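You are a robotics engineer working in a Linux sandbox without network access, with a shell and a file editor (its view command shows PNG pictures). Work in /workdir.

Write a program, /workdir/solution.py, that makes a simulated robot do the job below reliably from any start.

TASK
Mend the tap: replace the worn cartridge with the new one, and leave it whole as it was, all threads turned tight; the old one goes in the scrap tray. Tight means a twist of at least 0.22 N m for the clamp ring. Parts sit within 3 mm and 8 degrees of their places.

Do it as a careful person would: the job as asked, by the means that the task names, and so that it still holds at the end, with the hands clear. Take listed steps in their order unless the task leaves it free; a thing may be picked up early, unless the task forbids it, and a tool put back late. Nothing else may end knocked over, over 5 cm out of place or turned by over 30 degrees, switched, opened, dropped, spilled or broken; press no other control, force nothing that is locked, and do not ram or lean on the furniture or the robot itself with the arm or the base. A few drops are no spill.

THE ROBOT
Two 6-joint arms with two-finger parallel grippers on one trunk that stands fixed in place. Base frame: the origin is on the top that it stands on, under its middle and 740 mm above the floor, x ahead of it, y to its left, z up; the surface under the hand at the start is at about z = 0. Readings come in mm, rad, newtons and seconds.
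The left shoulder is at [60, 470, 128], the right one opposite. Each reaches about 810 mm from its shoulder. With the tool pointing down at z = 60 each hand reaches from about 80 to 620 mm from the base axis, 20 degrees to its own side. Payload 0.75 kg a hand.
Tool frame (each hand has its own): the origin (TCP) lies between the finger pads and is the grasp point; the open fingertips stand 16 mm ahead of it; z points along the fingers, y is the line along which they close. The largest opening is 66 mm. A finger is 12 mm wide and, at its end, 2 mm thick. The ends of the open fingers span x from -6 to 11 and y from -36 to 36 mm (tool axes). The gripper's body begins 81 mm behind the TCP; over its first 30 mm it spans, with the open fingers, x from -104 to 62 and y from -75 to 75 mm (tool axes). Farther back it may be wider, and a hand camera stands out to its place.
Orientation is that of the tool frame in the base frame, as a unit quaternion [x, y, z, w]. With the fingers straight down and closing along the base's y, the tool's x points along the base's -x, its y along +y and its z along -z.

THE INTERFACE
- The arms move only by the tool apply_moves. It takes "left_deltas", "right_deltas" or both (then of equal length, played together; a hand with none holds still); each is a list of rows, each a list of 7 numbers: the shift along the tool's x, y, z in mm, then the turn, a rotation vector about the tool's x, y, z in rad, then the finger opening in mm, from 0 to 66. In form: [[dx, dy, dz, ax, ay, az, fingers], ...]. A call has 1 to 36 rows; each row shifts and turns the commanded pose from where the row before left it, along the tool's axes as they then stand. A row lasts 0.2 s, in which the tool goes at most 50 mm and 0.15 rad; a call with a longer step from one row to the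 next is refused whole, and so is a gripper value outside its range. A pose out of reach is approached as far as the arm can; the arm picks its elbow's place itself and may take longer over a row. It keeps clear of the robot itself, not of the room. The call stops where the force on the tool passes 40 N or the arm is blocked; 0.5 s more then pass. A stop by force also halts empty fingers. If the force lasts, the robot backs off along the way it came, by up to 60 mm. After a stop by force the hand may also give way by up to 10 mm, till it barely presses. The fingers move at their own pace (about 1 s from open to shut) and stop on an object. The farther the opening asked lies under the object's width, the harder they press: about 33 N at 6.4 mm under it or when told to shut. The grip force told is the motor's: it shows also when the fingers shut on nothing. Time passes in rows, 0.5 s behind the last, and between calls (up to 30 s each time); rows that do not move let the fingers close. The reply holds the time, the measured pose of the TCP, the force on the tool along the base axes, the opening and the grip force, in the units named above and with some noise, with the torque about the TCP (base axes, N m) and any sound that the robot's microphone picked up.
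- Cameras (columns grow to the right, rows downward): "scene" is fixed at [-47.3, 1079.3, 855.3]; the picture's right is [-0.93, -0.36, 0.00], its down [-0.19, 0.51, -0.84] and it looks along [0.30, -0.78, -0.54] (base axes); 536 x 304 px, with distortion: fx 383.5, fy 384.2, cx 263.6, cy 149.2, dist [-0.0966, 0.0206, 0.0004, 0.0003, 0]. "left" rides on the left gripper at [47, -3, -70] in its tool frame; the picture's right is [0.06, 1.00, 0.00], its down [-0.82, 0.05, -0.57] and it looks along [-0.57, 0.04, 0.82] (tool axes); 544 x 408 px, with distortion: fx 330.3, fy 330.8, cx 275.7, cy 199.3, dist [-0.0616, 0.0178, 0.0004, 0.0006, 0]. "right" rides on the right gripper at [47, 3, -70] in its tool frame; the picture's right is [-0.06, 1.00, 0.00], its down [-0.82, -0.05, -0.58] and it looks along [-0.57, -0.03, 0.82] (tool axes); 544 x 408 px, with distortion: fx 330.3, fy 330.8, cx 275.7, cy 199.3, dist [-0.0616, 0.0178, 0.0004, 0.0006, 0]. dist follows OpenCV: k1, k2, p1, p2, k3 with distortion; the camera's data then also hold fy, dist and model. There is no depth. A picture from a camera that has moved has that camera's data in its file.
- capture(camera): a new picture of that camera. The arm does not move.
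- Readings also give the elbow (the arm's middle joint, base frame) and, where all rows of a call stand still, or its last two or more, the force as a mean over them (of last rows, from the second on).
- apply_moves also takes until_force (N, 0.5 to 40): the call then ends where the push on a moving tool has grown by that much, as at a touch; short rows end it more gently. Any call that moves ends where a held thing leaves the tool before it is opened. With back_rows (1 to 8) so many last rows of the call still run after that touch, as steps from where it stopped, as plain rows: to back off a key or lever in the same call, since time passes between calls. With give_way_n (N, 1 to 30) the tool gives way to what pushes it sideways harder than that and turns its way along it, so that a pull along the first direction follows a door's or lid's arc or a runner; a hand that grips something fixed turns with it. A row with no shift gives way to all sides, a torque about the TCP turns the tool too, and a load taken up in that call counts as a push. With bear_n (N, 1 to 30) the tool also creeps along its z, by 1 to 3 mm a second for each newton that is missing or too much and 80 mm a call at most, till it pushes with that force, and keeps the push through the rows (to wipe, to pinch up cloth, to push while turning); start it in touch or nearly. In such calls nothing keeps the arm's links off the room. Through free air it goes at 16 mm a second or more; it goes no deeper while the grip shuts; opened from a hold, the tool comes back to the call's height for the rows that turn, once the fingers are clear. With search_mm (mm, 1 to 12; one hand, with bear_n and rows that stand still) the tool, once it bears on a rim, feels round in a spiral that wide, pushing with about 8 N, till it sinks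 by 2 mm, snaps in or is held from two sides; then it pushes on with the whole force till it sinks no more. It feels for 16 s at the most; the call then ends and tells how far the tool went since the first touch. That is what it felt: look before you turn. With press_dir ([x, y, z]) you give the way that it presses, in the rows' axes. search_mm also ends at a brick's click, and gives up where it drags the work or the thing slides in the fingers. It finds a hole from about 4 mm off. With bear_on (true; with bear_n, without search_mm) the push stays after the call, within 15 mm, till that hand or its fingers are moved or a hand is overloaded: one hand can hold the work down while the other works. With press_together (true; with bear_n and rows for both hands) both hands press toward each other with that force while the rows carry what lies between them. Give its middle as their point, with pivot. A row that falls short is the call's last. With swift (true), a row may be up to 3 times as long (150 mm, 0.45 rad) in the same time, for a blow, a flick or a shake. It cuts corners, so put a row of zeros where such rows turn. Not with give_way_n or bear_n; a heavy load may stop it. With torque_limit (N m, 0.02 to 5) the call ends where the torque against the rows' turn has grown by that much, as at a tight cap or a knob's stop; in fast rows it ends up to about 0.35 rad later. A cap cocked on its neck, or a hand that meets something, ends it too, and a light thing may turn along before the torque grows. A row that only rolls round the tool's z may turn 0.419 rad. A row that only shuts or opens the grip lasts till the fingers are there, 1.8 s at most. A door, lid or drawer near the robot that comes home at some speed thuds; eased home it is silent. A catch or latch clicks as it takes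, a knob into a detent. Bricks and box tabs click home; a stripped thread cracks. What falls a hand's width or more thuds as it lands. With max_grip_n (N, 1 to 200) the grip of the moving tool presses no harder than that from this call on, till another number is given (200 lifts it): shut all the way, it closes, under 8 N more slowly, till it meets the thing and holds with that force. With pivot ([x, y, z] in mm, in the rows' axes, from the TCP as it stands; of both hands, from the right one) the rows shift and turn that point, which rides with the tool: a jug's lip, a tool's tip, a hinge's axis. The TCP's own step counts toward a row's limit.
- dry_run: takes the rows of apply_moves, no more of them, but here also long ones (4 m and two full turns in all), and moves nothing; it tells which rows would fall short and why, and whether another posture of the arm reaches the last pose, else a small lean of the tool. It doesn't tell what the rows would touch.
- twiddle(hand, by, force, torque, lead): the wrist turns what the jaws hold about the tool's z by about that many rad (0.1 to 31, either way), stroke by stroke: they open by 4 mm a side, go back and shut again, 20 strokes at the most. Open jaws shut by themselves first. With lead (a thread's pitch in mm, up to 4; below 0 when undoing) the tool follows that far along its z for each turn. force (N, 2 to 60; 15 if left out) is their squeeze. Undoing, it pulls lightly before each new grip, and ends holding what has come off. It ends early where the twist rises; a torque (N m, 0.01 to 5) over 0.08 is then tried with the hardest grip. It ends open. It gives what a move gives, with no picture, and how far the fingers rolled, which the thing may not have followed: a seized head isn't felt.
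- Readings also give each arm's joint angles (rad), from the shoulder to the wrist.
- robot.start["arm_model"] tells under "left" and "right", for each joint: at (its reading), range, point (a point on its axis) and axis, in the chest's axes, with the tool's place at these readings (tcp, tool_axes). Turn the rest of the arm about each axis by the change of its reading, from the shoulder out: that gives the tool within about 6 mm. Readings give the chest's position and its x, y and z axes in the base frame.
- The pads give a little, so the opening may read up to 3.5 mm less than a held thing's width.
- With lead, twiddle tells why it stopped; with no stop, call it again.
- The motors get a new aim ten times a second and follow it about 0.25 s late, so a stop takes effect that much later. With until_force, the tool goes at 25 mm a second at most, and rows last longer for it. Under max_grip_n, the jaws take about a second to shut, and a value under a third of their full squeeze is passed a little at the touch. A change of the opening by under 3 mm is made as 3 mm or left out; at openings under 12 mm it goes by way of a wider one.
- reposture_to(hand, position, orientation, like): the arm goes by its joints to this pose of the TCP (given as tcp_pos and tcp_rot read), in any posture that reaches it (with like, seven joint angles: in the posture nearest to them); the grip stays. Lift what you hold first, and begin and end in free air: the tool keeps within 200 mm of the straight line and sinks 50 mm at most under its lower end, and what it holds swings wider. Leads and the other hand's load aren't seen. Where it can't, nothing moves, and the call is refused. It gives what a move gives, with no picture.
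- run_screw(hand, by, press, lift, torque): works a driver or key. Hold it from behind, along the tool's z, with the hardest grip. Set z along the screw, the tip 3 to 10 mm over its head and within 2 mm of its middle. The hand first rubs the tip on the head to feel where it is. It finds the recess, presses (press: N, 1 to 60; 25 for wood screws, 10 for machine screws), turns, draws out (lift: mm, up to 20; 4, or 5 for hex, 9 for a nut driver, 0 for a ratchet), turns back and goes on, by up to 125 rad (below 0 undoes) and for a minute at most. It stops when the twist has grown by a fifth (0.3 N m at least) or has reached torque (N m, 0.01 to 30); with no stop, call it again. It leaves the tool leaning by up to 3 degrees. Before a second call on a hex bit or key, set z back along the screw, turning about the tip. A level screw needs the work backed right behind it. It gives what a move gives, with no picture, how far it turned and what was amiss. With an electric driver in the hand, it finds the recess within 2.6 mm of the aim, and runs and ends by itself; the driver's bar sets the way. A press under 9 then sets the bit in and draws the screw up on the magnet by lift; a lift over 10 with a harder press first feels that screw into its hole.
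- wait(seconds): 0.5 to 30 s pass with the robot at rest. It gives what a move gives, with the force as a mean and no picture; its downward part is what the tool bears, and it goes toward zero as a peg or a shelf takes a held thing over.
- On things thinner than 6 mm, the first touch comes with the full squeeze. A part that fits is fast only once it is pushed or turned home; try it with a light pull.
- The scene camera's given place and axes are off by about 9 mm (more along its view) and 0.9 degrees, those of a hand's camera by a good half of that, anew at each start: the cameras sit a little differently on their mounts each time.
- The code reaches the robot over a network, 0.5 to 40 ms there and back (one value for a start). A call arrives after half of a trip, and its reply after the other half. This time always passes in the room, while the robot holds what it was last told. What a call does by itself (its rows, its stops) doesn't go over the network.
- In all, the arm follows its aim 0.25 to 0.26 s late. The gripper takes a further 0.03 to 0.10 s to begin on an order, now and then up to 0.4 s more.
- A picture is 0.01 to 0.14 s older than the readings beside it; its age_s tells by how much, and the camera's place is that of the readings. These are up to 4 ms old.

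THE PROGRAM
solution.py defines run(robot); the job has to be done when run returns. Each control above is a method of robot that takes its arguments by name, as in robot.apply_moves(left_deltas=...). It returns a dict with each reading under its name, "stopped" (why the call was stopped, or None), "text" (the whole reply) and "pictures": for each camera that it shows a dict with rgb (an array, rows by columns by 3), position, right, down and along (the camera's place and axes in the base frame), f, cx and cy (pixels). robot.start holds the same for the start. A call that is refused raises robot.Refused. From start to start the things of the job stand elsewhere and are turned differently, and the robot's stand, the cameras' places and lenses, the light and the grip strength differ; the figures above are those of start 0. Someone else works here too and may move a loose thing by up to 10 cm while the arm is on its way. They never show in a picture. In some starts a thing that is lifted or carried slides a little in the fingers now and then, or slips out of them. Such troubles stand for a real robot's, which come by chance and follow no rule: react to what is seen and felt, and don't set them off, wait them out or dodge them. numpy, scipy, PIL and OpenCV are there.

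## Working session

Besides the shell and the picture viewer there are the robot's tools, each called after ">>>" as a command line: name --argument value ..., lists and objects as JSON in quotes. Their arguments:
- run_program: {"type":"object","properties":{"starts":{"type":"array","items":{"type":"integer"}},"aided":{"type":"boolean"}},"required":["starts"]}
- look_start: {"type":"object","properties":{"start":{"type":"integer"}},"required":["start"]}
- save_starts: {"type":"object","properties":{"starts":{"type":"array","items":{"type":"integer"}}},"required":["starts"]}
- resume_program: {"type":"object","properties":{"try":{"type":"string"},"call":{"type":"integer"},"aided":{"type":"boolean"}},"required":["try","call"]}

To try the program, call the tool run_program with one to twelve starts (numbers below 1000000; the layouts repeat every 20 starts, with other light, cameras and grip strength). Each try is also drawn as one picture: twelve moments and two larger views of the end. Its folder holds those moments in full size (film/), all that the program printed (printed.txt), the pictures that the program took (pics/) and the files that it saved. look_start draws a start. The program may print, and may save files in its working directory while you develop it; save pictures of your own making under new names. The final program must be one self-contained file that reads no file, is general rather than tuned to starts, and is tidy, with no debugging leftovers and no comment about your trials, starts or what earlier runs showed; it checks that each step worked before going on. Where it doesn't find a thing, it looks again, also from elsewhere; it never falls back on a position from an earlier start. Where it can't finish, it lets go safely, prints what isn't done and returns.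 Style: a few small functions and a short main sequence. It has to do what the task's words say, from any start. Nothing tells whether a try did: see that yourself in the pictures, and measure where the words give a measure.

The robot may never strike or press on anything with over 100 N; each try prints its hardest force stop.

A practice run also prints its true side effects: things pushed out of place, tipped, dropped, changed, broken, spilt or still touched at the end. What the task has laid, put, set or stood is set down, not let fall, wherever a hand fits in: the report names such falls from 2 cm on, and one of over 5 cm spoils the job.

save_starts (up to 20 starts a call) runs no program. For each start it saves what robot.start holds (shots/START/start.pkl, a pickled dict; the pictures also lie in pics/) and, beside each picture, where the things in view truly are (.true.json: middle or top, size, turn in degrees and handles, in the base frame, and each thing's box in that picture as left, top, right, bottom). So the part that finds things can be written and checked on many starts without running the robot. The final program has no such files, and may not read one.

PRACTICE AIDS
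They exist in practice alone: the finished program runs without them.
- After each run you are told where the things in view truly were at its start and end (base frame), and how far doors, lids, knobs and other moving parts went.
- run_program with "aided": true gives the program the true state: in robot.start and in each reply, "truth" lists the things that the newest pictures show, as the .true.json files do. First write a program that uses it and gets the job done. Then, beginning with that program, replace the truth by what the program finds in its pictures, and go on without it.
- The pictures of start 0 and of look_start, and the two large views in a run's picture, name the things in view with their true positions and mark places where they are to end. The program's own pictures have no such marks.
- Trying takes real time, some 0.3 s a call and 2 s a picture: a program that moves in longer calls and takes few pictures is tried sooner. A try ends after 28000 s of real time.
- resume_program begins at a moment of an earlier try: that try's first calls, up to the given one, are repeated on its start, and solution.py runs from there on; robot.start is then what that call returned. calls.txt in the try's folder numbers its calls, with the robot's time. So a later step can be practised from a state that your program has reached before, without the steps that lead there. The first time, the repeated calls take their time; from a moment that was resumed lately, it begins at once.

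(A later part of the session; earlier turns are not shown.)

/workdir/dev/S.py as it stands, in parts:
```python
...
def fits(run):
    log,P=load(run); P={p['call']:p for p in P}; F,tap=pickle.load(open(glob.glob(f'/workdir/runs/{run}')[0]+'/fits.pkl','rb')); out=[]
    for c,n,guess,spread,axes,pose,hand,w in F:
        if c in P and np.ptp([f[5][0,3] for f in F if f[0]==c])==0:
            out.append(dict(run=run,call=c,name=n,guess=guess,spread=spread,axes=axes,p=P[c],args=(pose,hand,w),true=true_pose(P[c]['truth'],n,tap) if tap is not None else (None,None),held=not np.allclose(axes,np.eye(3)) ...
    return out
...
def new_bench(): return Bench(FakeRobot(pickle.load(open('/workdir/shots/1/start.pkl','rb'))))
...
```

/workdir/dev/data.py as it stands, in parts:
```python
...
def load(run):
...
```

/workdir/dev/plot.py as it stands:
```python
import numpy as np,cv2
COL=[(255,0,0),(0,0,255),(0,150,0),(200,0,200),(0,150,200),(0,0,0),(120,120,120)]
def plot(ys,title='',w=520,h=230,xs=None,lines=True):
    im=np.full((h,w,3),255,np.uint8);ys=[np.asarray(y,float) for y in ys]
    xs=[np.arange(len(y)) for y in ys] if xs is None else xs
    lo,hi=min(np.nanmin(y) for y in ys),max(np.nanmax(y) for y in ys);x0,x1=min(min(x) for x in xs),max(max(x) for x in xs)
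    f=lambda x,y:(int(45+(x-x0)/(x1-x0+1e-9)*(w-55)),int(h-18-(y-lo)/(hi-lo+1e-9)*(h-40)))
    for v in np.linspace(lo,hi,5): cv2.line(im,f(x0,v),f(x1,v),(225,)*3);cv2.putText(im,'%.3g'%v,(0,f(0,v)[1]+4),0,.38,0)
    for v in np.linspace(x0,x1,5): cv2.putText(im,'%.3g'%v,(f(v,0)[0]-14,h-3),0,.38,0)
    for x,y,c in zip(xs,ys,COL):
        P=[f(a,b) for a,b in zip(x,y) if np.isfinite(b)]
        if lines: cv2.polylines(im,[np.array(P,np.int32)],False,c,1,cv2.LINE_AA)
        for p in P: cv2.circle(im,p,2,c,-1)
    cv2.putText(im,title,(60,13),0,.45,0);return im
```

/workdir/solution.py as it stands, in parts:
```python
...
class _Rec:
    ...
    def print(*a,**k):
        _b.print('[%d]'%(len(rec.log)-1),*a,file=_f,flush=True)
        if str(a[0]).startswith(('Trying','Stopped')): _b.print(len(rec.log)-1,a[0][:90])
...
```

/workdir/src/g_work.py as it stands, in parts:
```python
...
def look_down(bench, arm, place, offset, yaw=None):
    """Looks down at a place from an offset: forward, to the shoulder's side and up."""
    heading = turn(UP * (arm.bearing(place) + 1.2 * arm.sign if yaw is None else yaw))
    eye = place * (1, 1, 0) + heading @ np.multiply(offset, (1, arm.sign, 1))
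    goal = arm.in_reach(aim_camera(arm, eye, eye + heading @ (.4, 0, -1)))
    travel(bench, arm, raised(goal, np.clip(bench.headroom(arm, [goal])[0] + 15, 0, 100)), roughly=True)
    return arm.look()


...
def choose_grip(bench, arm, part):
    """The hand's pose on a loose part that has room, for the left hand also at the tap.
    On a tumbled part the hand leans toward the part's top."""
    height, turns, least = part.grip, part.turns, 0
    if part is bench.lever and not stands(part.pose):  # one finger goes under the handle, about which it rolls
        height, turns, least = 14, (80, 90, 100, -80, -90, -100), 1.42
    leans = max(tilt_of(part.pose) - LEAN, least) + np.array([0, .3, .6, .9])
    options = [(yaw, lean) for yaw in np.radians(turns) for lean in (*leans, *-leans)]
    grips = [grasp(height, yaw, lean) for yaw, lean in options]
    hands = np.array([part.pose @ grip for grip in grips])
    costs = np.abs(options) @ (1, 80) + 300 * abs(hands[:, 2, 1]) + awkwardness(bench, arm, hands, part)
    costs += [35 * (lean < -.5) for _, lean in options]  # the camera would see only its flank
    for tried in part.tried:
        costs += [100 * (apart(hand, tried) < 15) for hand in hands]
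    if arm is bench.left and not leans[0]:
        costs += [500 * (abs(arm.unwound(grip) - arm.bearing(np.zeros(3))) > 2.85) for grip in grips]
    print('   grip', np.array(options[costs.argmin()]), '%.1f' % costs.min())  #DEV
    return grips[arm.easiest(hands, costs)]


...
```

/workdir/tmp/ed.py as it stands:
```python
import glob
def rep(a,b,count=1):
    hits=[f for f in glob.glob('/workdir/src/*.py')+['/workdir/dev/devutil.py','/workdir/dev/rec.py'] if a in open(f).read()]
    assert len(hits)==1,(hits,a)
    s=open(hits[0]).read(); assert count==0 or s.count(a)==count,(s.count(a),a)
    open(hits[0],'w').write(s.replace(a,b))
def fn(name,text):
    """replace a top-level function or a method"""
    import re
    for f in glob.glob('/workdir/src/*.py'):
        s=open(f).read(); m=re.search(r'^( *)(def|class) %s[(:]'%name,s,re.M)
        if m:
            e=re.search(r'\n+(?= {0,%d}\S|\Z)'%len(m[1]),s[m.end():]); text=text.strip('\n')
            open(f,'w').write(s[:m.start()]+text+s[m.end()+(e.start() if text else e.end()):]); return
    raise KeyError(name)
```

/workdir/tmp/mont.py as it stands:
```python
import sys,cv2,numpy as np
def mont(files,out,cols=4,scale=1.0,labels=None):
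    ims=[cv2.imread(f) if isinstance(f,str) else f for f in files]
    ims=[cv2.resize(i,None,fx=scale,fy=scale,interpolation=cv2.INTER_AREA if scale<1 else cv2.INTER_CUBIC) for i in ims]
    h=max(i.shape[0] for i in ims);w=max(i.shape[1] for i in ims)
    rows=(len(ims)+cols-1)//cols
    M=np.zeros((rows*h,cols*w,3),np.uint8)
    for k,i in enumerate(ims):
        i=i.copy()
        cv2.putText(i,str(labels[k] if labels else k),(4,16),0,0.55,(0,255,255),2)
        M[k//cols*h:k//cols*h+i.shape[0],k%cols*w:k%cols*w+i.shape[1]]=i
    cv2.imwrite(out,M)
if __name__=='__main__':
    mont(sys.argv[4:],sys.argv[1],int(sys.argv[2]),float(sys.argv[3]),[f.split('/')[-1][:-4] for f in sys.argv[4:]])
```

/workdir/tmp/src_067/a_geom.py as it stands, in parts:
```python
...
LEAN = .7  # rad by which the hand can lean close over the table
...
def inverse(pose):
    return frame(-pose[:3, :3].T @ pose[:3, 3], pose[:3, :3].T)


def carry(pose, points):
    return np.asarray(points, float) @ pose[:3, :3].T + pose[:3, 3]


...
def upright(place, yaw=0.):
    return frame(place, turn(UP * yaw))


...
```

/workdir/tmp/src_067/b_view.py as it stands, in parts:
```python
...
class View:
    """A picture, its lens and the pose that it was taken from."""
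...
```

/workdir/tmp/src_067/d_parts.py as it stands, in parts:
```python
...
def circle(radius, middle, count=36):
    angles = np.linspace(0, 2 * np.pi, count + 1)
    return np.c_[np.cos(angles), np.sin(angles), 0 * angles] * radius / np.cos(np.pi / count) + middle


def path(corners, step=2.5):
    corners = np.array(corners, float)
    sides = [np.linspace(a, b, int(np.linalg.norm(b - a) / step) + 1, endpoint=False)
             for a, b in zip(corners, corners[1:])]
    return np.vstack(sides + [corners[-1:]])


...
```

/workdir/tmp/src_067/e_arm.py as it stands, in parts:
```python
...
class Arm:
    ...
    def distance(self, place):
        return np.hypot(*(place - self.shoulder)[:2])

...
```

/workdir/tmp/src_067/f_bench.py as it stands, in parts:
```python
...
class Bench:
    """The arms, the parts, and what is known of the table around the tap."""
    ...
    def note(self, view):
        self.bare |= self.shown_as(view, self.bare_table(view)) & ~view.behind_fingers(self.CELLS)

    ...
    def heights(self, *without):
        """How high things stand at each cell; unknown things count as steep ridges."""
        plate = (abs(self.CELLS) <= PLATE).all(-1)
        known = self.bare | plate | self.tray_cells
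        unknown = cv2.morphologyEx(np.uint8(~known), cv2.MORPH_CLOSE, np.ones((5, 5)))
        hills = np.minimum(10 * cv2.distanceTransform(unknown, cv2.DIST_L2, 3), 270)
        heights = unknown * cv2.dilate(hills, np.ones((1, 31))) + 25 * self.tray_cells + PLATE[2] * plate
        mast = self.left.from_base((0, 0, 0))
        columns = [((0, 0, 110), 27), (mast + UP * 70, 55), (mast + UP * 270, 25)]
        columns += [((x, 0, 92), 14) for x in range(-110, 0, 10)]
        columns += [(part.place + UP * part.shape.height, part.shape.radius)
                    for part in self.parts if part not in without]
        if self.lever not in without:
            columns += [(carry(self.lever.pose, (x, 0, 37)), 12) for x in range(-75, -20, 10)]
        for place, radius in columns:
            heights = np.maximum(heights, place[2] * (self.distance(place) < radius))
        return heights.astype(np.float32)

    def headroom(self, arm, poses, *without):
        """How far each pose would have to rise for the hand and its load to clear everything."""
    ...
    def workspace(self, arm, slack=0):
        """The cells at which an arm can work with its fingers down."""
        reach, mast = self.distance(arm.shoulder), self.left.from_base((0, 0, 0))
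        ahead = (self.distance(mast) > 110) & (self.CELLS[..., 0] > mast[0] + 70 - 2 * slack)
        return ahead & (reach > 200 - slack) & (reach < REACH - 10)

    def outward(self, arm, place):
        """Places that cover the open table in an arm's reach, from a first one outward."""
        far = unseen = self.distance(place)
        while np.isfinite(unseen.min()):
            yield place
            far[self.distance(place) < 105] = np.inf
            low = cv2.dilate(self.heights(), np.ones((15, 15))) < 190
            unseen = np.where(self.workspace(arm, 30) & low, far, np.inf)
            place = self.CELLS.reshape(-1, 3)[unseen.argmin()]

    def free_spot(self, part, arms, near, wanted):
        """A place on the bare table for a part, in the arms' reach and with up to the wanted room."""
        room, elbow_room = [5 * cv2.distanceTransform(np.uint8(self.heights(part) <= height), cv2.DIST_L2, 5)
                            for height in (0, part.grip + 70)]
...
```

>>> run_program --starts '[221,229,423,424,427,428,430,433,434,436]' --aided true

```text
start 221: the program ran to its end; ended at 1433 s after 749 calls; force stops 0; side effects: none; picture: runs/069_start221/film.png
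truly, at the start (base frame, mm): new cartridge middle [292.0, -30.0, 33.0], turned 141.0 degrees; tap lever middle [270.0, 100.0, 157.0], turned -90.0 degrees; chrome shroud middle [300.0, 100.0, 115.0], turned -90.0 degrees; scrap tray top [145.0, -19.0, 4.0], turned -69.0 degrees; scrap tray middle [145.0, -19.0, 13.0], turned -69.0 degrees; leaflet middle [630.0, 228.0, 133.0], turned -93.0 degrees
truly, at the end (base frame, mm): tap lever middle [270.0, 100.0, 157.0], turned -90.0 degrees; chrome shroud middle [300.0, 100.0, 115.0], turned 1.0 degrees; worn cartridge middle [147.0, -15.0, 37.0], turned -119.0 degrees; scrap tray top [145.0, -19.0, 4.0], turned -70.0 degrees; scrap tray middle [145.0, -19.0, 13.0], turned -70.0 degrees
255 Trying again: the new cartridge is slipping from the fingers.
312 Trying again: the left hand does not find the new cartridge.
453 Trying again: the ring is slipping from the fingers.
611 Trying again: the shroud is slipping from the fingers.

start 229: the program ran to its end; ended at 844 s after 479 calls; force stops 3, the hardest at 43 N; side effects: none; picture: runs/069_start229/film.png
truly, at the start (base frame, mm): new cartridge middle [172.0, -9.0, 33.0], turned 156.0 degrees; tap lever middle [320.0, 100.0, 157.0], turned -90.0 degrees; chrome shroud middle [350.0, 100.0, 115.0], turned -90.0 degrees; scrap tray top [293.0, -173.0, 4.0], turned 176.0 degrees; scrap tray middle [293.0, -173.0, 13.0], turned 176.0 degrees; leaflet middle [683.0, 271.0, 133.0], turned -92.0 degrees
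truly, at the end (base frame, mm): new cartridge middle [290.0, 73.0, 14.0], turned 13.0 degrees; tap lever middle [289.0, 230.0, 18.0], turned -91.0 degrees; clamp ring middle [412.0, 230.0, 17.0], turned 178.0 degrees; chrome shroud middle [321.0, 319.0, 23.0], turned -90.0 degrees; worn cartridge middle [290.0, -174.0, 37.0], turned -90.0 degrees; scrap tray top [293.0, -173.0, 4.0], turned 176.0 degrees; scrap tray middle [293.0, -173.0, 13.0], turned 176.0 degrees
156 Trying again: the ring is slipping from the fingers.
346 Trying again: the new cartridge is slipping from the fingers.
370 Trying again: the hand does not get to the new cartridge.
382 Trying again: the new cartridge is no longer where it was.
401 Trying again: the hand does not get to the new cartridge.
413 Trying again: the new cartridge is no longer where it was.
426 Trying again: the new cartridge is no longer where it was.
450 Trying again: the hand does not get to the new cartridge.
463 Trying again: the new cartridge is no longer where it was.
476 Trying again: the new cartridge is no longer where it was.
476 Stopped, as the new cartridge could not be brought to its place. Not done:

start 423: the program ran to its end; ended at 1213 s after 501 calls; force stops 2, the hardest at 46 N; side effects: none; picture: runs/069_start423/film.png
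truly, at the start (base frame, mm): new cartridge middle [306.0, -58.0, 33.0], turned 61.0 degrees; tap lever middle [320.0, 100.0, 157.0], turned -90.0 degrees; chrome shroud middle [350.0, 100.0, 115.0], turned -90.0 degrees; scrap tray top [186.0, -111.0, 4.0], turned 44.0 degrees; scrap tray middle [186.0, -111.0, 13.0], turned 44.0 degrees; leaflet middle [567.0, 270.0, 133.0], turned -79.0 degrees
truly, at the end (base frame, mm): tap lever middle [291.0, 228.0, 18.0], turned -90.0 degrees; clamp ring middle [404.0, 183.0, 23.0], turned 101.0 degrees; chrome shroud middle [281.0, 311.0, 23.0], turned -90.0 degrees; worn cartridge middle [186.0, -114.0, 37.0], turned -88.0 degrees; scrap tray top [184.0, -114.0, 4.0], turned 46.0 degrees; scrap tray middle [184.0, -114.0, 13.0], turned 46.0 degrees; leaflet middle [567.0, 270.0, 133.0], turned -79.0 degrees
242 Trying again: the new cartridge is slipping from the fingers.
301 Trying again: the ring is slipping from the fingers.
313 Trying again: the ring is no longer where it was.
328 Trying again: the ring is no longer where it was.
343 Trying again: the hand does not get to the ring.
407 Trying again: the left hand does not find the ring.
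446 Trying again: the right hand does not find the ring.
465 Trying again: the hand does not get to the ring.
481 Trying again: the ring is no longer where it was.
497 Trying again: the ring is no longer where it was.
497 Stopped, as the ring could not be brought to its place. Not done:

start 424: the program ran to its end; ended at 2016 s after 570 calls; force stops 0; side effects: monobloc dome on the floor; picture: runs/069_start424/film.png
truly, at the start (base frame, mm): new cartridge middle [386.0, -22.0, 33.0], turned -117.0 degrees; tap lever middle [170.0, 100.0, 157.0], turned -90.0 degrees; chrome shroud middle [200.0, 100.0, 115.0], turned -90.0 degrees; scrap tray top [179.0, -80.0, 4.0], turned 32.0 degrees; leaflet middle [408.0, 370.0, 133.0], turned -99.0 degrees; scrap tray middle [179.0, -80.0, 13.0], turned 32.0 degrees
truly, at the end (base frame, mm): tap lever middle [140.0, 229.0, 18.0], turned -90.0 degrees; clamp ring middle [200.0, 100.0, 115.0], turned -90.0 degrees; scrap tray top [179.0, -80.0, 4.0], turned 32.0 degrees; scrap tray middle [179.0, -80.0, 13.0], turned 32.0 degrees; leaflet middle [572.0, 311.0, 133.0], turned -99.0 degrees
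95 Trying again: the shroud is slipping from the fingers.
167 Trying again: the left hand does not find the shroud.
209 Trying again: the right hand does not find the shroud.
270 Trying again: the left hand does not find the shroud.
311 Trying again: the right hand does not find the shroud.
370 Trying again: the left hand does not find the shroud.
446 Trying again: the shroud is no longer where it was.
508 Trying again: the right hand does not find the shroud.
567 Trying again: the left hand does not find the shroud.
567 Stopped, as the shroud could not be brought to its place. Not done:

start 427: the program ran to its end; ended at 2850 s after 900 calls; force stops 0; side effects: none; picture: runs/069_start427/film.png
truly, at the start (base frame, mm): new cartridge middle [218.0, -82.0, 33.0], turned -178.0 degrees; tap lever middle [220.0, 100.0, 157.0], turned -90.0 degrees; chrome shroud middle [250.0, 100.0, 115.0], turned -90.0 degrees; scrap tray top [257.0, -231.0, 4.0], turned -122.0 degrees; leaflet middle [486.0, 223.0, 133.0], turned -109.0 degrees; scrap tray middle [257.0, -231.0, 13.0], turned -122.0 degrees
truly, at the end (base frame, mm): tap lever middle [187.0, 235.0, 18.0], turned -87.0 degrees; chrome shroud middle [222.0, 322.0, 23.0], turned -52.0 degrees; worn cartridge middle [256.0, -232.0, 37.0], turned -119.0 degrees; scrap tray top [257.0, -231.0, 4.0], turned -122.0 degrees; scrap tray middle [257.0, -231.0, 13.0], turned -122.0 degrees; leaflet middle [522.0, 205.0, 133.0], turned -112.0 degrees
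94 Trying again: the shroud is slipping from the fingers.
317 Trying again: the new cartridge is slipping from the fingers.
480 Trying again: the ring is slipping from the fingers.
535 Trying again: the left hand does not find the ring.
580 Trying again: the right hand does not find the ring.
640 Trying again: the left hand does not find the ring.
685 Trying again: the right hand does not find the ring.
746 Trying again: the left hand does not find the ring.
791 Trying again: the right hand does not find the ring.
852 Trying again: the left hand does not find the ring.
897 Trying again: the right hand does not find the ring.
897 Stopped, as the ring could not be brought to its place. Not done:

start 428: the program ran to its end; ended at 1320 s after 745 calls; force stops 1, the hardest at 40 N; side effects: none; picture: runs/069_start428/film.png
truly, at the start (base frame, mm): new cartridge middle [285.0, -36.0, 33.0], turned 162.0 degrees; tap lever middle [220.0, 100.0, 157.0], turned -90.0 degrees; chrome shroud middle [250.0, 100.0, 115.0], turned -90.0 degrees; scrap tray top [137.0, -86.0, 4.0], turned 25.0 degrees; leaflet middle [480.0, 394.0, 133.0], turned -82.0 degrees
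truly, at the end (base frame, mm): tap lever middle [220.0, 101.0, 157.0], turned -91.0 degrees; chrome shroud middle [250.0, 100.0, 115.0], turned 89.0 degrees; worn cartridge middle [137.0, -85.0, 37.0], turned -98.0 degrees; scrap tray top [135.0, -84.0, 4.0], turned 14.0 degrees; scrap tray middle [135.0, -84.0, 13.0], turned 14.0 degrees; leaflet middle [480.0, 394.0, 133.0], turned -82.0 degrees
153 Trying again: the ring is slipping from the fingers.
334 Trying again: the new cartridge is slipping from the fingers.
375 Trying again: the fingers do not close on the new cartridge.
394 Trying again: the hand does not get to the new cartridge.
583 Trying again: the shroud is slipping from the fingers.

start 430: the program ran to its end; ended at 753 s after 422 calls; force stops 8, the hardest at 45 N; side effects: none; picture: runs/069_start430/film.png
truly, at the start (base frame, mm): new cartridge middle [245.0, -16.0, 33.0], turned -164.0 degrees; tap lever middle [220.0, 100.0, 157.0], turned -90.0 degrees; chrome shroud middle [250.0, 100.0, 115.0], turned -90.0 degrees; scrap tray top [156.0, -208.0, 4.0], turned -62.0 degrees; leaflet middle [547.0, 250.0, 133.0], turned -94.0 degrees; scrap tray middle [156.0, -208.0, 13.0], turned -62.0 degrees
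truly, at the end (base frame, mm): new cartridge middle [218.0, 23.0, 17.0], turned 90.0 degrees; tap lever middle [189.0, 227.0, 18.0], turned -89.0 degrees; clamp ring middle [190.0, 315.0, 17.0], turned -163.0 degrees; chrome shroud middle [281.0, 296.0, 23.0], turned 18.0 degrees; worn cartridge middle [156.0, -208.0, 37.0], turned -88.0 degrees; scrap tray top [156.0, -208.0, 4.0], turned -62.0 degrees; scrap tray middle [156.0, -208.0, 13.0], turned -62.0 degrees; leaflet middle [547.0, 250.0, 133.0], turned -94.0 degrees
98 Trying again: the shroud is slipping from the fingers.
304 Trying again: the new cartridge is slipping from the fingers.
318 Trying again: the hand does not get to the new cartridge.
330 Trying again: the hand does not get to the new cartridge.
347 Trying again: the hand does not get to the new cartridge.
358 Trying again: the hand does not get to the new cartridge.
375 Trying again: the hand does not get to the new cartridge.
392 Trying again: the hand does not get to the new cartridge.
403 Trying again: the hand does not get to the new cartridge.
418 Trying again: the hand does not get to the new cartridge.
418 Stopped, as the new cartridge could not be brought to its place. Not done:

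start 433: the program ran to its end; ended at 1192 s after 655 calls; force stops 0; side effects: none; picture: runs/069_start433/film.png
truly, at the start (base frame, mm): new cartridge middle [275.0, 117.0, 33.0], turned 7.0 degrees; tap lever middle [270.0, 0.0, 157.0], turned -90.0 degrees; chrome shroud middle [300.0, 0.0, 115.0], turned -90.0 degrees; scrap tray top [193.0, -197.0, 4.0], turned -51.0 degrees; scrap tray middle [193.0, -197.0, 13.0], turned -51.0 degrees; leaflet middle [547.0, 147.0, 133.0], turned -97.0 degrees
truly, at the end (base frame, mm): tap lever middle [270.0, 0.0, 157.0], turned -90.0 degrees; chrome shroud middle [300.0, 0.0, 115.0], turned 135.0 degrees; worn cartridge middle [189.0, -199.0, 37.0], turned -89.0 degrees; scrap tray top [193.0, -197.0, 4.0], turned -51.0 degrees; scrap tray middle [193.0, -197.0, 13.0], turned -51.0 degrees; leaflet middle [547.0, 147.0, 133.0], turned -97.0 degrees
251 Trying again: the new cartridge is slipping from the fingers.
313 Trying again: the ring is slipping from the fingers.
459 Trying again: the shroud is slipping from the fingers.

start 434: the program ran to its end; ended at 563 s after 632 calls; force stops 0; side effects: none; picture: runs/069_start434/film.png
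truly, at the start (base frame, mm): new cartridge middle [137.0, -153.0, 33.0], turned 92.0 degrees; tap lever middle [220.0, 100.0, 157.0], turned -90.0 degrees; chrome shroud middle [250.0, 100.0, 115.0], turned -90.0 degrees; scrap tray top [272.0, -130.0, 4.0], turned -54.0 degrees; leaflet middle [390.0, 371.0, 133.0], turned -73.0 degrees; scrap tray middle [272.0, -130.0, 13.0], turned -54.0 degrees
truly, at the end (base frame, mm): new cartridge middle [137.0, -153.0, 33.0], turned 92.0 degrees; tap lever middle [190.0, 227.0, 18.0], turned -89.0 degrees; clamp ring middle [250.0, 100.0, 115.0], turned -90.0 degrees; chrome shroud middle [206.0, 446.0, 23.0], turned 109.0 degrees; worn cartridge middle [248.0, 100.0, 125.0], turned -90.0 degrees; scrap tray top [272.0, -130.0, 4.0], turned -54.0 degrees; leaflet middle [390.0, 371.0, 133.0], turned -73.0 degrees; scrap tray middle [272.0, -130.0, 13.0], turned -54.0 degrees
92 Trying again: the shroud is slipping from the fingers.
167 Trying again: the left arm did not get there: it fell short.
218 Trying again: the left arm did not get there: it fell short.
290 Trying again: the hand does not get to the shroud.
362 Trying again: the hand does not get to the shroud.
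413 Trying again: the left arm did not get there: it fell short.
485 Trying again: the hand does not get to the shroud.
557 Trying again: the hand does not get to the shroud.
629 Trying again: the hand does not get to the shroud.
629 Stopped, as the shroud could not be brought to its place. Not done:

start 436: the program ran to its end; ended at 2112 s after 558 calls; force stops 0; side effects: monobloc nut on the floor; picture: runs/069_start436/film.png
truly, at the start (base frame, mm): new cartridge middle [153.0, -130.0, 33.0], turned -9.0 degrees; tap lever middle [320.0, 100.0, 157.0], turned -90.0 degrees; chrome shroud middle [350.0, 100.0, 115.0], turned -90.0 degrees; scrap tray top [297.0, -129.0, 4.0], turned -146.0 degrees; scrap tray middle [297.0, -129.0, 13.0], turned -146.0 degrees; leaflet middle [527.0, 296.0, 133.0], turned -93.0 degrees
truly, at the end (base frame, mm): new cartridge middle [153.0, -130.0, 33.0], turned -9.0 degrees; tap lever middle [297.0, 225.0, 18.0], turned -96.0 degrees; chrome shroud middle [320.0, 319.0, 23.0], turned -90.0 degrees; worn cartridge middle [348.0, 100.0, 125.0], turned -90.0 degrees; scrap tray top [297.0, -129.0, 4.0], turned -146.0 degrees; scrap tray middle [297.0, -129.0, 13.0], turned -146.0 degrees; leaflet middle [548.0, 294.0, 133.0], turned -97.0 degrees
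150 Trying again: the ring is slipping from the fingers.
208 Trying again: the left hand does not find the ring.
252 Trying again: the right hand does not find the ring.
309 Trying again: the left hand does not find the ring.
353 Trying again: the right hand does not find the ring.
410 Trying again: the left hand does not find the ring.
454 Trying again: the right hand does not find the ring.
511 Trying again: the left hand does not find the ring.
555 Trying again: the right hand does not find the ring.
555 Stopped, as the ring could not be brought to its place. Not done:
```

```bash
cd /workdir && cp tmp/solution_064.py solution.py; cat > tmp/lm.py <<'EOF'
import pickle,glob,sys,numpy as np
for d in sorted(glob.glob('/workdir/runs/%s*'%sys.argv[1])):
    try: L=pickle.load(open(d+'/log.pkl','rb'))
    except Exception: continue
    last=None; out=[]
    for i,(n,kw,r) in enumerate(L):
        if n not in('capture','start'): continue
        for t in r.get('truth') or []:
            if t['name']=='leaflet' and 'centre' in t:
                c=np.array(t['centre'])
                if last is not None and np.linalg.norm(c-last[1])>4: out.append((last[0],i,(c-last[1]).tolist()))
                last=(i,c)
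    if out: print(d[14:],out[:6])
EOF
python3 tmp/lm.py '0[56]'
```

```text
051_start172 [(117, 119, [6.0, 3.0, 0.0]), (221, 223, [61.0, -12.0, 0.0]), (229, 239, [2.0, 4.0, 0.0]), (244, 246, [7.0, -2.0, 0.0])]
053_start174 [(82, 86, [16.0, 8.0, 0.0]), (86, 93, [17.0, 8.0, 0.0]), (173, 176, [-4.0, -1.0, 0.0]), (178, 183, [11.0, 9.0, 0.0]), (190, 192, [-22.0, -4.0, 0.0]), (192, 194, [-33.0, -3.0, 0.0])]
053_start175 [(114, 116, [8.0, -4.0, 0.0]), (121, 123, [-22.0, -81.0, 0.0]), (123, 125, [-15.0, -8.0, 0.0]), (188, 190, [8.0, 1.0, 3.0]), (190, 192, [7.0, 2.0, -3.0]), (202, 205, [-14.0, 2.0, 0.0])]
053_start176 [(244, 248, [25.0, 8.0, 0.0])]
061_start202 [(275, 277, [78.0, -1.0, 0.0]), (379, 381, [7.0, 0.0, 0.0])]
061_start204 [(308, 310, [12.0, -9.0, 0.0]), (310, 312, [-42.0, 54.0, 0.0]), (312, 314, [21.0, -15.0, 0.0]), (320, 322, [55.0, -33.0, 0.0]), (326, 328, [87.0, -30.0, 0.0]), (328, 330, [-49.0, 21.0, 0.0])]
061_start210 [(293, 302, [12.0, -2.0, 0.0]), (611, 613, [6.0, -13.0, 0.0])]
061_start211 [(681, 691, [22.0, 2.0, 0.0])]
063_start204 [(519, 525, [36.0, -7.0, 0.0]), (525, 529, [24.0, 1.0, 0.0]), (529, 536, [15.0, 3.0, 0.0])]
063_start208 [(514, 516, [35.0, -9.0, 2.0]), (516, 518, [4.0, 1.0, -2.0])]
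063_start210 [(450, 454, [10.0, -2.0, 0.0])]
066_start202 [(677, 679, [16.0, -3.0, 1.0]), (679, 684, [-4.0, -1.0, -1.0]), (684, 686, [81.0, -11.0, 0.0]), (823, 825, [14.0, -4.0, 3.0]), (825, 827, [-4.0, 0.0, -3.0])]
066_start226 [(505, 507, [5.0, -1.0, 0.0]), (507, 512, [-251.0, -154.0, -17.0]), (524, 526, [4.0, 4.0, -2.0]), (526, 528, [8.0, -1.0, -3.0]), (536, 538, [10.0, -2.0, -3.0]), (538, 540, [12.0, 0.0, -2.0])]
069_start424 [(143, 145, [42.0, -28.0, 0.0]), (151, 153, [77.0, -34.0, 0.0]), (165, 167, [29.0, 7.0, 0.0]), (222, 224, [11.0, -1.0, 0.0])]
069_start427 [(123, 127, [9.0, -3.0, 0.0]), (525, 527, [5.0, -2.0, 0.0]), (629, 633, [6.0, -3.0, 0.0]), (726, 728, [8.0, -7.0, 0.0]), (832, 834, [6.0, -3.0, 0.0])]
069_start436 [(200, 202, [17.0, -1.0, 0.0])]
```

```bash
cd /workdir && python3 - <<'EOF'
import pickle,numpy as np
from scipy.spatial.transform import Rotation as R
np.set_printoptions(precision=2,suppress=True,linewidth=200)
for run,spans in(('069_start424',[(141,146),(151,154),(165,168)]),('069_start427',[(121,128),(523,528)]),('069_start436',[(198,203)]),('066_start226',[(503,513)]),('063_start210',[(448,455)]),('061_start211',[(681,692)])):
    L=pickle.load(open('runs/%s/log.pkl'%run,'rb'))
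    print(run,[ (t['centre'],t['size'],t['yaw']) for t in L[0][2]['truth'] if t['name']=='leaflet'])
    for a,b in spans:
        for i in range(a-1,b):
            n,kw,r=L[i]
            if n=='apply_moves':
                s='left' if 'left_deltas' in kw else 'right'
                M=R.from_quat(r[s+'_tcp_rot']).as_matrix()
                print('  ',i,s[0],len(kw[s+'_deltas']),r[s+'_tcp_pos'],'z',M[:,2],'x',M[:,0],r[s+'_contact_force'],r[s+'_elbow'])
        print()
EOF
python3 -c "
import cv2,numpy as np
I=[cv2.resize(cv2.imread('/workdir/runs/%s/map.png'%r),None,fx=2,fy=2,interpolation=0) for r in('069_start424','069_start427','069_start436')]
F=[cv2.imread('/workdir/runs/%s/film.png'%r)[618:980,:640] for r in('069_start424','069_start427','069_start436')]
F=[cv2.resize(f,(402,227)) for f in F]
cv2.imwrite('/workdir/tmp/a.png',np.vstack([np.hstack(I),np.hstack(F)]))"
```

```text
069_start424 [([408.0, 370.0, 133.0], [420.0, 193.0, 265.0], -99.0)]
   140 l 17 [24.2, 262.1, 195.8] z [-0.17  0.15 -0.97] x [-0.81  0.54  0.22] [1.5, -7.2, 3.4] [59.9, 529.1, 427.7]
   142 l 11 [211.8, 381.8, 198.2] z [-0.17 -0.14 -0.98] x [-0.8  -0.55  0.22] [-5.7, 1.2, -4.0] [-38.2, 501.9, 416.1]
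   144 l 13 [451.7, 223.9, 225.7] z [-0.18 -0.11 -0.98] x [-0.82 -0.53  0.21] [-15.5, 8.0, -6.1] [224.8, 383.0, 370.0]

   150 l 5 [401.2, 420.6, 198.8] z [-0.12 -0.17 -0.98] x [-0.54 -0.82  0.21] [-10.4, 1.1, -4.7] [128.1, 466.9, 425.9]
   152 l 7 [501.4, 321.5, 195.9] z [-0.15 -0.14 -0.98] x [-0.68 -0.7   0.2 ] [-15.7, 5.6, -4.4] [241.9, 423.0, 369.1]

   164 l 13 [453.8, 509.8, 186.2] z [-0.09 -0.21 -0.97] x [-0.3  -0.93  0.23] [-10.5, -1.6, -3.2] [180.1, 493.8, 409.0]
   166 l 6 [568.4, 513.7, 199.6] z [-0.08 -0.19 -0.98] x [-0.35 -0.91  0.21] [-11.8, -0.7, 0.3] [300.1, 507.1, 313.9]

069_start427 [([486.0, 223.0, 133.0], [420.0, 193.0, 265.0], -109.0)]
   120 l 2 [390.8, 339.8, 115.5] z [ 0.03  0.25 -0.97] x [0.3  0.92 0.25] [10.2, -6.7, -0.1] [141.1, 424.9, 420.0]
   122 l 27 [373.9, 250.0, 84.7] z [ 0.11  0.39 -0.91] x [-0.23 -0.89 -0.41] [0.4, -1.3, 3.3] [163.0, 365.0, 396.0]
   124 l 9 [374.6, 256.9, 40.0] z [ 0.12  0.4  -0.91] x [-0.21 -0.88 -0.42] [-1.1, -1.9, 13.9] [175.0, 354.2, 387.1]
   125 l 1 [374.9, 259.0, 33.2] z [ 0.1   0.4  -0.91] x [-0.24 -0.88 -0.41] [-2.8, -2.1, 11.1] [179.0, 352.9, 384.0]
   126 l 1 [374.9, 260.2, 31.6] z [ 0.1   0.41 -0.91] x [-0.23 -0.88 -0.42] [1.6, -2.7, 2.9] [180.0, 352.0, 384.1]

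   522 l 12 [234.1, 486.1, 207.9] z [-0.05 -0.21 -0.98] x [-0.25 -0.94  0.21] [7.4, 1.4, 2.5] [-40.8, 437.9, 414.7]
   524 l 9 [424.0, 489.5, 190.1] z [-0.09 -0.21 -0.97] x [-0.33 -0.92  0.23] [-10.3, -1.6, -3.8] [147.9, 484.0, 420.9]
   526 l 10 [541.0, 349.9, 239.9] z [-0.15 -0.17 -0.97] x [-0.58 -0.78  0.22] [-18.4, 2.6, -7.1] [302.0, 428.9, 310.2]

069_start436 [([527.0, 296.0, 133.0], [420.0, 193.0, 265.0], -93.0)]
   197 l 9 [237.6, 489.4, 196.6] z [-0.03 -0.25 -0.97] x [-0.32 -0.92  0.25] [7.3, 1.2, 3.7] [-36.0, 432.9, 416.1]
   199 l 6 [319.9, 535.2, 194.5] z [-0.01 -0.26 -0.97] x [-0.17 -0.95  0.25] [-6.9, -4.0, -4.1] [51.1, 466.1, 434.1]
   201 l 12 [566.9, 486.8, 245.0] z [-0.04 -0.24 -0.97] x [-0.38 -0.89  0.24] [-12.7, -0.8, -2.8] [312.1, 502.1, 299.1]

066_start226 [([596.0, 342.0, 133.0], [420.0, 193.0, 265.0], -77.0)]
   502 l 8 [194.5, 575.8, 194.4] z [ 0.08 -0.23 -0.97] x [ 0.25 -0.94  0.25] [4.7, 4.7, 2.3] [-5.0, 385.9, 415.0]
   504 l 12 [460.5, 570.6, 198.1] z [-0.03 -0.24 -0.97] x [-0.17 -0.95  0.25] [-9.9, -3.5, -3.8] [186.0, 516.1, 403.0]
   506 l 6 [572.7, 582.0, 195.9] z [-0.04 -0.24 -0.97] x [-0.21 -0.95  0.24] [-0.5, -0.2, 2.7] [311.9, 547.0, 283.0]
   508 l 2 [572.8, 581.8, 195.5] z [-0.04 -0.24 -0.97] x [-0.21 -0.95  0.24] [4.1, 1.5, 3.7] [311.9, 547.0, 283.0]
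   509 l 5 [570.3, 581.9, 199.2] z [-0.05 -0.24 -0.97] x [-0.21 -0.95  0.24] [7.0, 2.8, 1.3] [316.0, 548.1, 276.0]
   510 l 22 [184.0, 263.1, 267.6] z [ 0.02  0.   -1.  ] x [-1.    0.01 -0.02] [-2.7, 4.7, -6.5] [31.1, 519.9, 428.3]
   511 r 7 [253.1, -211.8, 189.1] z [-0.19  0.03 -0.98] x [-0.96  0.2   0.19] [-6.2, -6.1, -3.0] [89.9, -437.0, 431.0]

063_start210 [([547.0, 250.0, 133.0], [420.0, 193.0, 265.0], -94.0)]
   447 l 1 [440.5, 385.9, 85.7] z [-0.04 -0.23 -0.97] x [-0.22 -0.95  0.23] [0.8, -0.6, -7.9] [179.0, 457.9, 409.9]
   448 l 1 [443.3, 385.9, 98.9] z [-0.02 -0.23 -0.97] x [-0.22 -0.95  0.23] [2.4, -0.5, -4.5] [173.2, 459.0, 412.1]
   449 l 7 [457.4, 444.3, 87.0] z [ 0.09  0.38 -0.92] x [-0.11 -0.91 -0.39] [0.5, -0.8, 4.3] [180.9, 436.9, 407.1]
   451 l 10 [452.0, 450.9, 35.1] z [ 0.07  0.4  -0.91] x [-0.16 -0.9  -0.4 ] [0.6, -2.6, 12.1] [203.9, 432.1, 395.0]
   452 l 1 [447.9, 457.8, 26.8] z [ 0.03  0.39 -0.92] x [-0.17 -0.9  -0.39] [1.8, -0.2, 4.3] [209.1, 434.0, 393.0]
   453 l 1 [447.1, 456.1, 26.0] z [ 0.03  0.39 -0.92] x [-0.16 -0.91 -0.39] [-4.5, 1.6, 0.4] [208.9, 433.9, 392.3]

061_start211 [([391.0, 172.0, 133.0], [420.0, 193.0, 265.0], -86.0)]
   680 l 9 [179.5, 115.8, 57.2] z [-0.6   0.2  -0.77] x [-0.7   0.33  0.63] [-0.4, -0.2, 6.8] [164.0, 299.0, 360.1]
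   682 l 7 [179.6, 117.9, 36.6] z [-0.61  0.21 -0.77] x [-0.69  0.34  0.64] [-3.7, -0.2, 5.9] [169.0, 292.0, 352.1]
   683 l 8 [184.4, 120.7, 38.9] z [-0.61  0.19 -0.77] x [-0.69  0.33  0.64] [-1.1, 0.1, 6.7] [171.0, 295.8, 353.0]
   684 l 2 [183.9, 120.6, 36.4] z [-0.61  0.19 -0.77] x [-0.69  0.33  0.64] [-2.0, -1.6, 7.9] [171.9, 295.0, 351.9]
   685 l 2 [183.5, 120.5, 32.1] z [-0.61  0.19 -0.77] x [-0.69  0.33  0.64] [-1.1, -1.7, 6.9] [171.9, 293.0, 350.9]
   686 l 2 [184.0, 120.5, 31.4] z [-0.62  0.19 -0.76] x [-0.69  0.34  0.64] [-1.4, -0.7, 10.6] [172.9, 293.0, 351.0]
   687 l 2 [184.7, 120.6, 29.2] z [-0.62  0.19 -0.76] x [-0.69  0.34  0.64] [-2.1, 0.6, 10.6] [174.1, 292.1, 349.9]
   688 l 2 [184.7, 120.2, 26.0] z [-0.62  0.19 -0.76] x [-0.69  0.34  0.64] [-2.1, 0.7, 9.2] [175.0, 290.9, 348.2]
   689 l 2 [184.8, 120.1, 25.1] z [-0.62  0.19 -0.76] x [-0.69  0.34  0.64] [-2.1, 1.2, 13.9] [175.0, 290.9, 348.2]
   690 l 1 [184.8, 120.1, 25.2] z [-0.62  0.19 -0.76] x [-0.69  0.34  0.64] [-1.1, 1.7, 8.8] [175.0, 290.9, 348.2]
```

View /workdir/tmp/a.png

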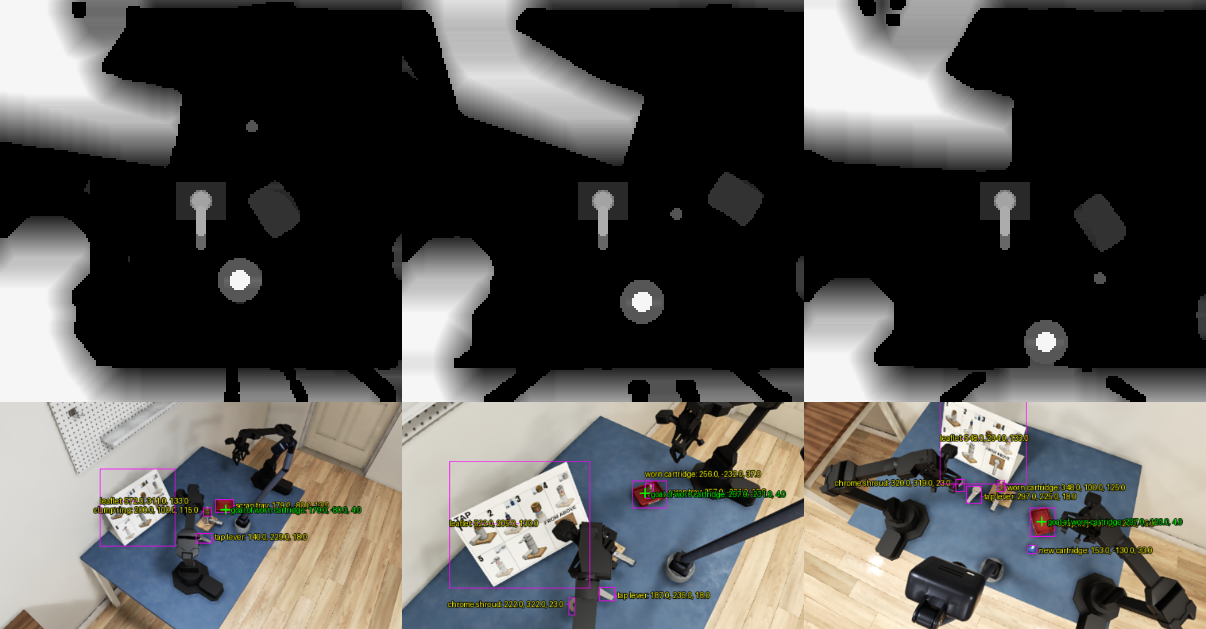

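```bash
cd /workdir && cat dev/data.py; cat > tmp/lh.py <<'EOF'
import sys; sys.path.insert(0,'/workdir/dev')
from S import *
def bench_of(run,k=0):
    d=glob.glob('/workdir/runs/%s'%run)[0]
    K=sorted(glob.glob(d+'/keep_*.pkl'),key=lambda f:int(f.split('_')[-1][:-4]))
    S=pickle.load(open(K[k],'rb')); B=new_bench()
    for a,s in zip(B.arms,S['arms']): a.errors,a.mount,a.sightings,a.opening=s
    for a,g in zip(B.arms,S['gains']): a.gains=g
    for p,q in zip(B.parts,S['poses']): p.pose=q
    un=lambda x:np.unpackbits(x)[:B.bare.size].reshape(B.bare.shape)>0
    B.bare=un(S['bare']); B.tray=S['tray']; B.tray_cells=un(S['tc'])
    return B,S['tap']
def leaflet(log,tap):
    for n,kw,r in log:
        for t in r.get('truth') or []:
            if t['name']=='leaflet' and 'centre' in t:
                P=upright(np.array(t['centre'])*(1,1,0)-tap,np.radians(t['yaw']+90))
                c=carry(inverse(P),Bench.CELLS)
                return np.where((abs(c[...,0])<97)&(abs(c[...,1])<210),(c[...,0]+97)*265/193,0),P
def draw(H,T,pts=()):
    im=cv2.cvtColor(np.clip(H*.8+30*(H>0),0,255).astype(np.uint8),cv2.COLOR_GRAY2BGR)
    im[T>H+5]=(0,0,255)
    im=cv2.resize(im,None,fx=2,fy=2,interpolation=0)
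    cv2.drawContours(im,cv2.findContours(cv2.resize(np.uint8(T>0),None,fx=2,fy=2),0,1)[0],-1,(0,200,0),1)
    for p in pts: cv2.circle(im,(int((p[1]+500)/2.5),int((p[0]+500)/2.5)),3,(255,128,0),-1)
    return np.ascontiguousarray(im[::-1,::-1])
if __name__=='__main__':
    rows=[]
    for run,upto in(('069_start424',143),('069_start427',525),('069_start436',200)):
        B,tap=bench_of(run); log,P=load(run); T,_=leaflet(log,tap); col=[draw(B.heights(),T)]; done=set(); pts=[]
        for f in fits(run):
            if f['spread'][0]>100 and f['call'] not in done and f['call']<=upto+2:
                done.add(f['call']); pts.append(f['args'][1][:3,3])
                if f['call']<=upto: B.note(View(f['p'],*f['args'],B.left.gains))
        col.append(draw(B.heights(),T,pts)); rows.append(np.vstack(col))
    cv2.imwrite('/workdir/tmp/a.png',np.hstack(rows))
EOF
python3 tmp/lh.py
```

```text
import pickle,glob,cv2,numpy as np,sys,os,json
sys.path.insert(0,'/workdir/tmp')
from mont import mont
from scipy.spatial.transform import Rotation as Rot
np.set_printoptions(precision=2, suppress=True, linewidth=170)
def load(run):
    d=glob.glob(f'/workdir/runs/{run}')[0] if not os.path.exists(run) else run
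    log=pickle.load(open(d+'/log.pkl','rb'))
    files=sorted([f for f in glob.glob(d+'/pics/*.png') if not os.path.basename(f).startswith('000_')],key=lambda f:int(os.path.basename(f).split('_')[0]))
    ncap=sum(1 for l in log if l[0]=='capture')
    files=files[len(files)-ncap:]
    out=[];last=log[0][2];k=0
    for i,(n,kw,r) in enumerate(log):
        if 'left_tcp_pos' in r: last=r
        if n=='capture':
            c=kw['camera'];p=dict(r['pictures'][c]);p['rgb']=cv2.imread(files[k])[:,:,::-1].copy();p['file']=files[k];k+=1
            assert c in p['file'],(c,p['file'])
            p['cam']=c;p['read']=last;p['truth']=r.get('truth');p['call']=i
            out.append(p)
    return log,out
def thing(truth,name):
    for t in truth or []:
        if t['name']==name and 'centre' in t: return t
```

View /workdir/tmp/a.png

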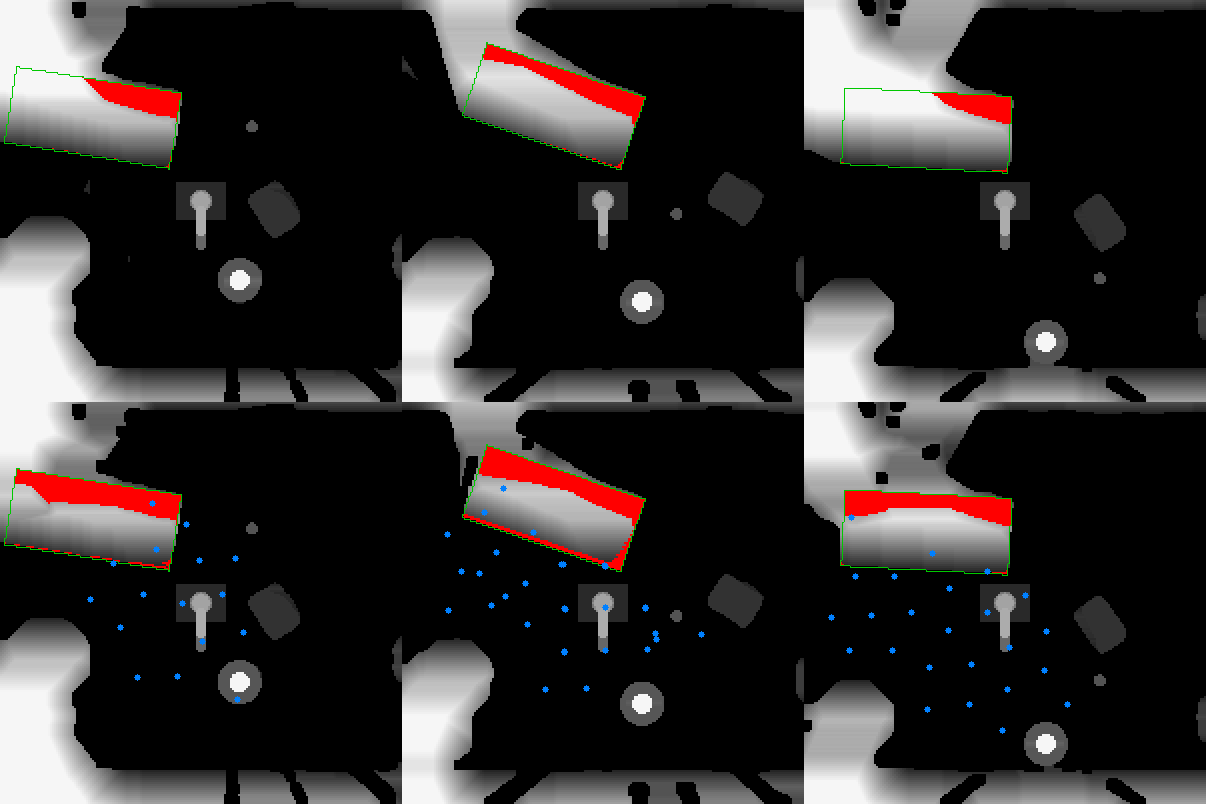

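```bash
cd /workdir/tmp && cat > e70.py <<'EOF'
from ed import *
rep('''        """How high things stand at each cell; unknown things count as steep ridges."""''',
'''        """How high things stand at each cell. Unknown things count as steep ridges, and beyond
        the tap as ramps that rise up to their far edge, like the leaflet on its stand."""''')
rep('''        hills = np.minimum(10 * cv2.distanceTransform(unknown, cv2.DIST_L2, 3), 270)
''','''        passed = np.cumsum(unknown * (self.CELLS[..., 0] > 0), 0, float)
        ramps = passed - np.maximum.accumulate(passed * (1 - unknown))
        hills = np.minimum(10 * np.maximum(cv2.distanceTransform(unknown, cv2.DIST_L2, 3), ramps), 270)
''')
fn('outward','''
    def outward(self, arm, place):
        """Places that cover the table in an arm's reach, from a first one outward; none of the
        others lies near a tall thing or behind it."""
        far = unseen = self.distance(place)
        tall = cv2.dilate(self.heights(), np.ones((41, 41))) > 190
        behind = np.maximum.accumulate(tall & (self.CELLS[..., 0] > 60))
        while np.isfinite(unseen.min()):
            yield place
            far[self.distance(place) < 105] = np.inf
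            unseen = np.where(self.workspace(arm, 30) & ~tall & ~behind, far, np.inf)
            place = self.CELLS.reshape(-1, 3)[unseen.argmin()]
''')
rep('np.clip(bench.headroom(arm, [goal])[0] + 15, 0, 100)','max(bench.headroom(arm, [goal])[0] + 15, 0)')
rep('''least) + np.array([0, .3, .6, .9])''','''least) + np.linspace(0, 2 * LEAN, 6)''')
EOF
python3 e70.py; cat > lh2.py <<'EOF'
from lh import *
I=[]
for d in sorted(glob.glob('/workdir/runs/067_*'))+['/workdir/runs/069_start%d'%k for k in(433,434,436)]+sorted(glob.glob('/workdir/runs/060_*'))[:9]:
    run=d.split('/')[-1]; B,tap=bench_of(run); log=pickle.load(open(d+'/log.pkl','rb')); T,_=leaflet(log,tap)
    pts=[p for a in B.arms for p in B.outward(a,np.array([0,100.*a.sign,0]))]
    I.append(cv2.resize(draw(B.heights(),T,pts),(268,268),interpolation=cv2.INTER_AREA))
cv2.imwrite('/workdir/tmp/a.png',np.vstack([np.hstack(I[k:k+6]) for k in range(0,24,6)]))
EOF
python3 lh2.py
```

```text
(no output)
```

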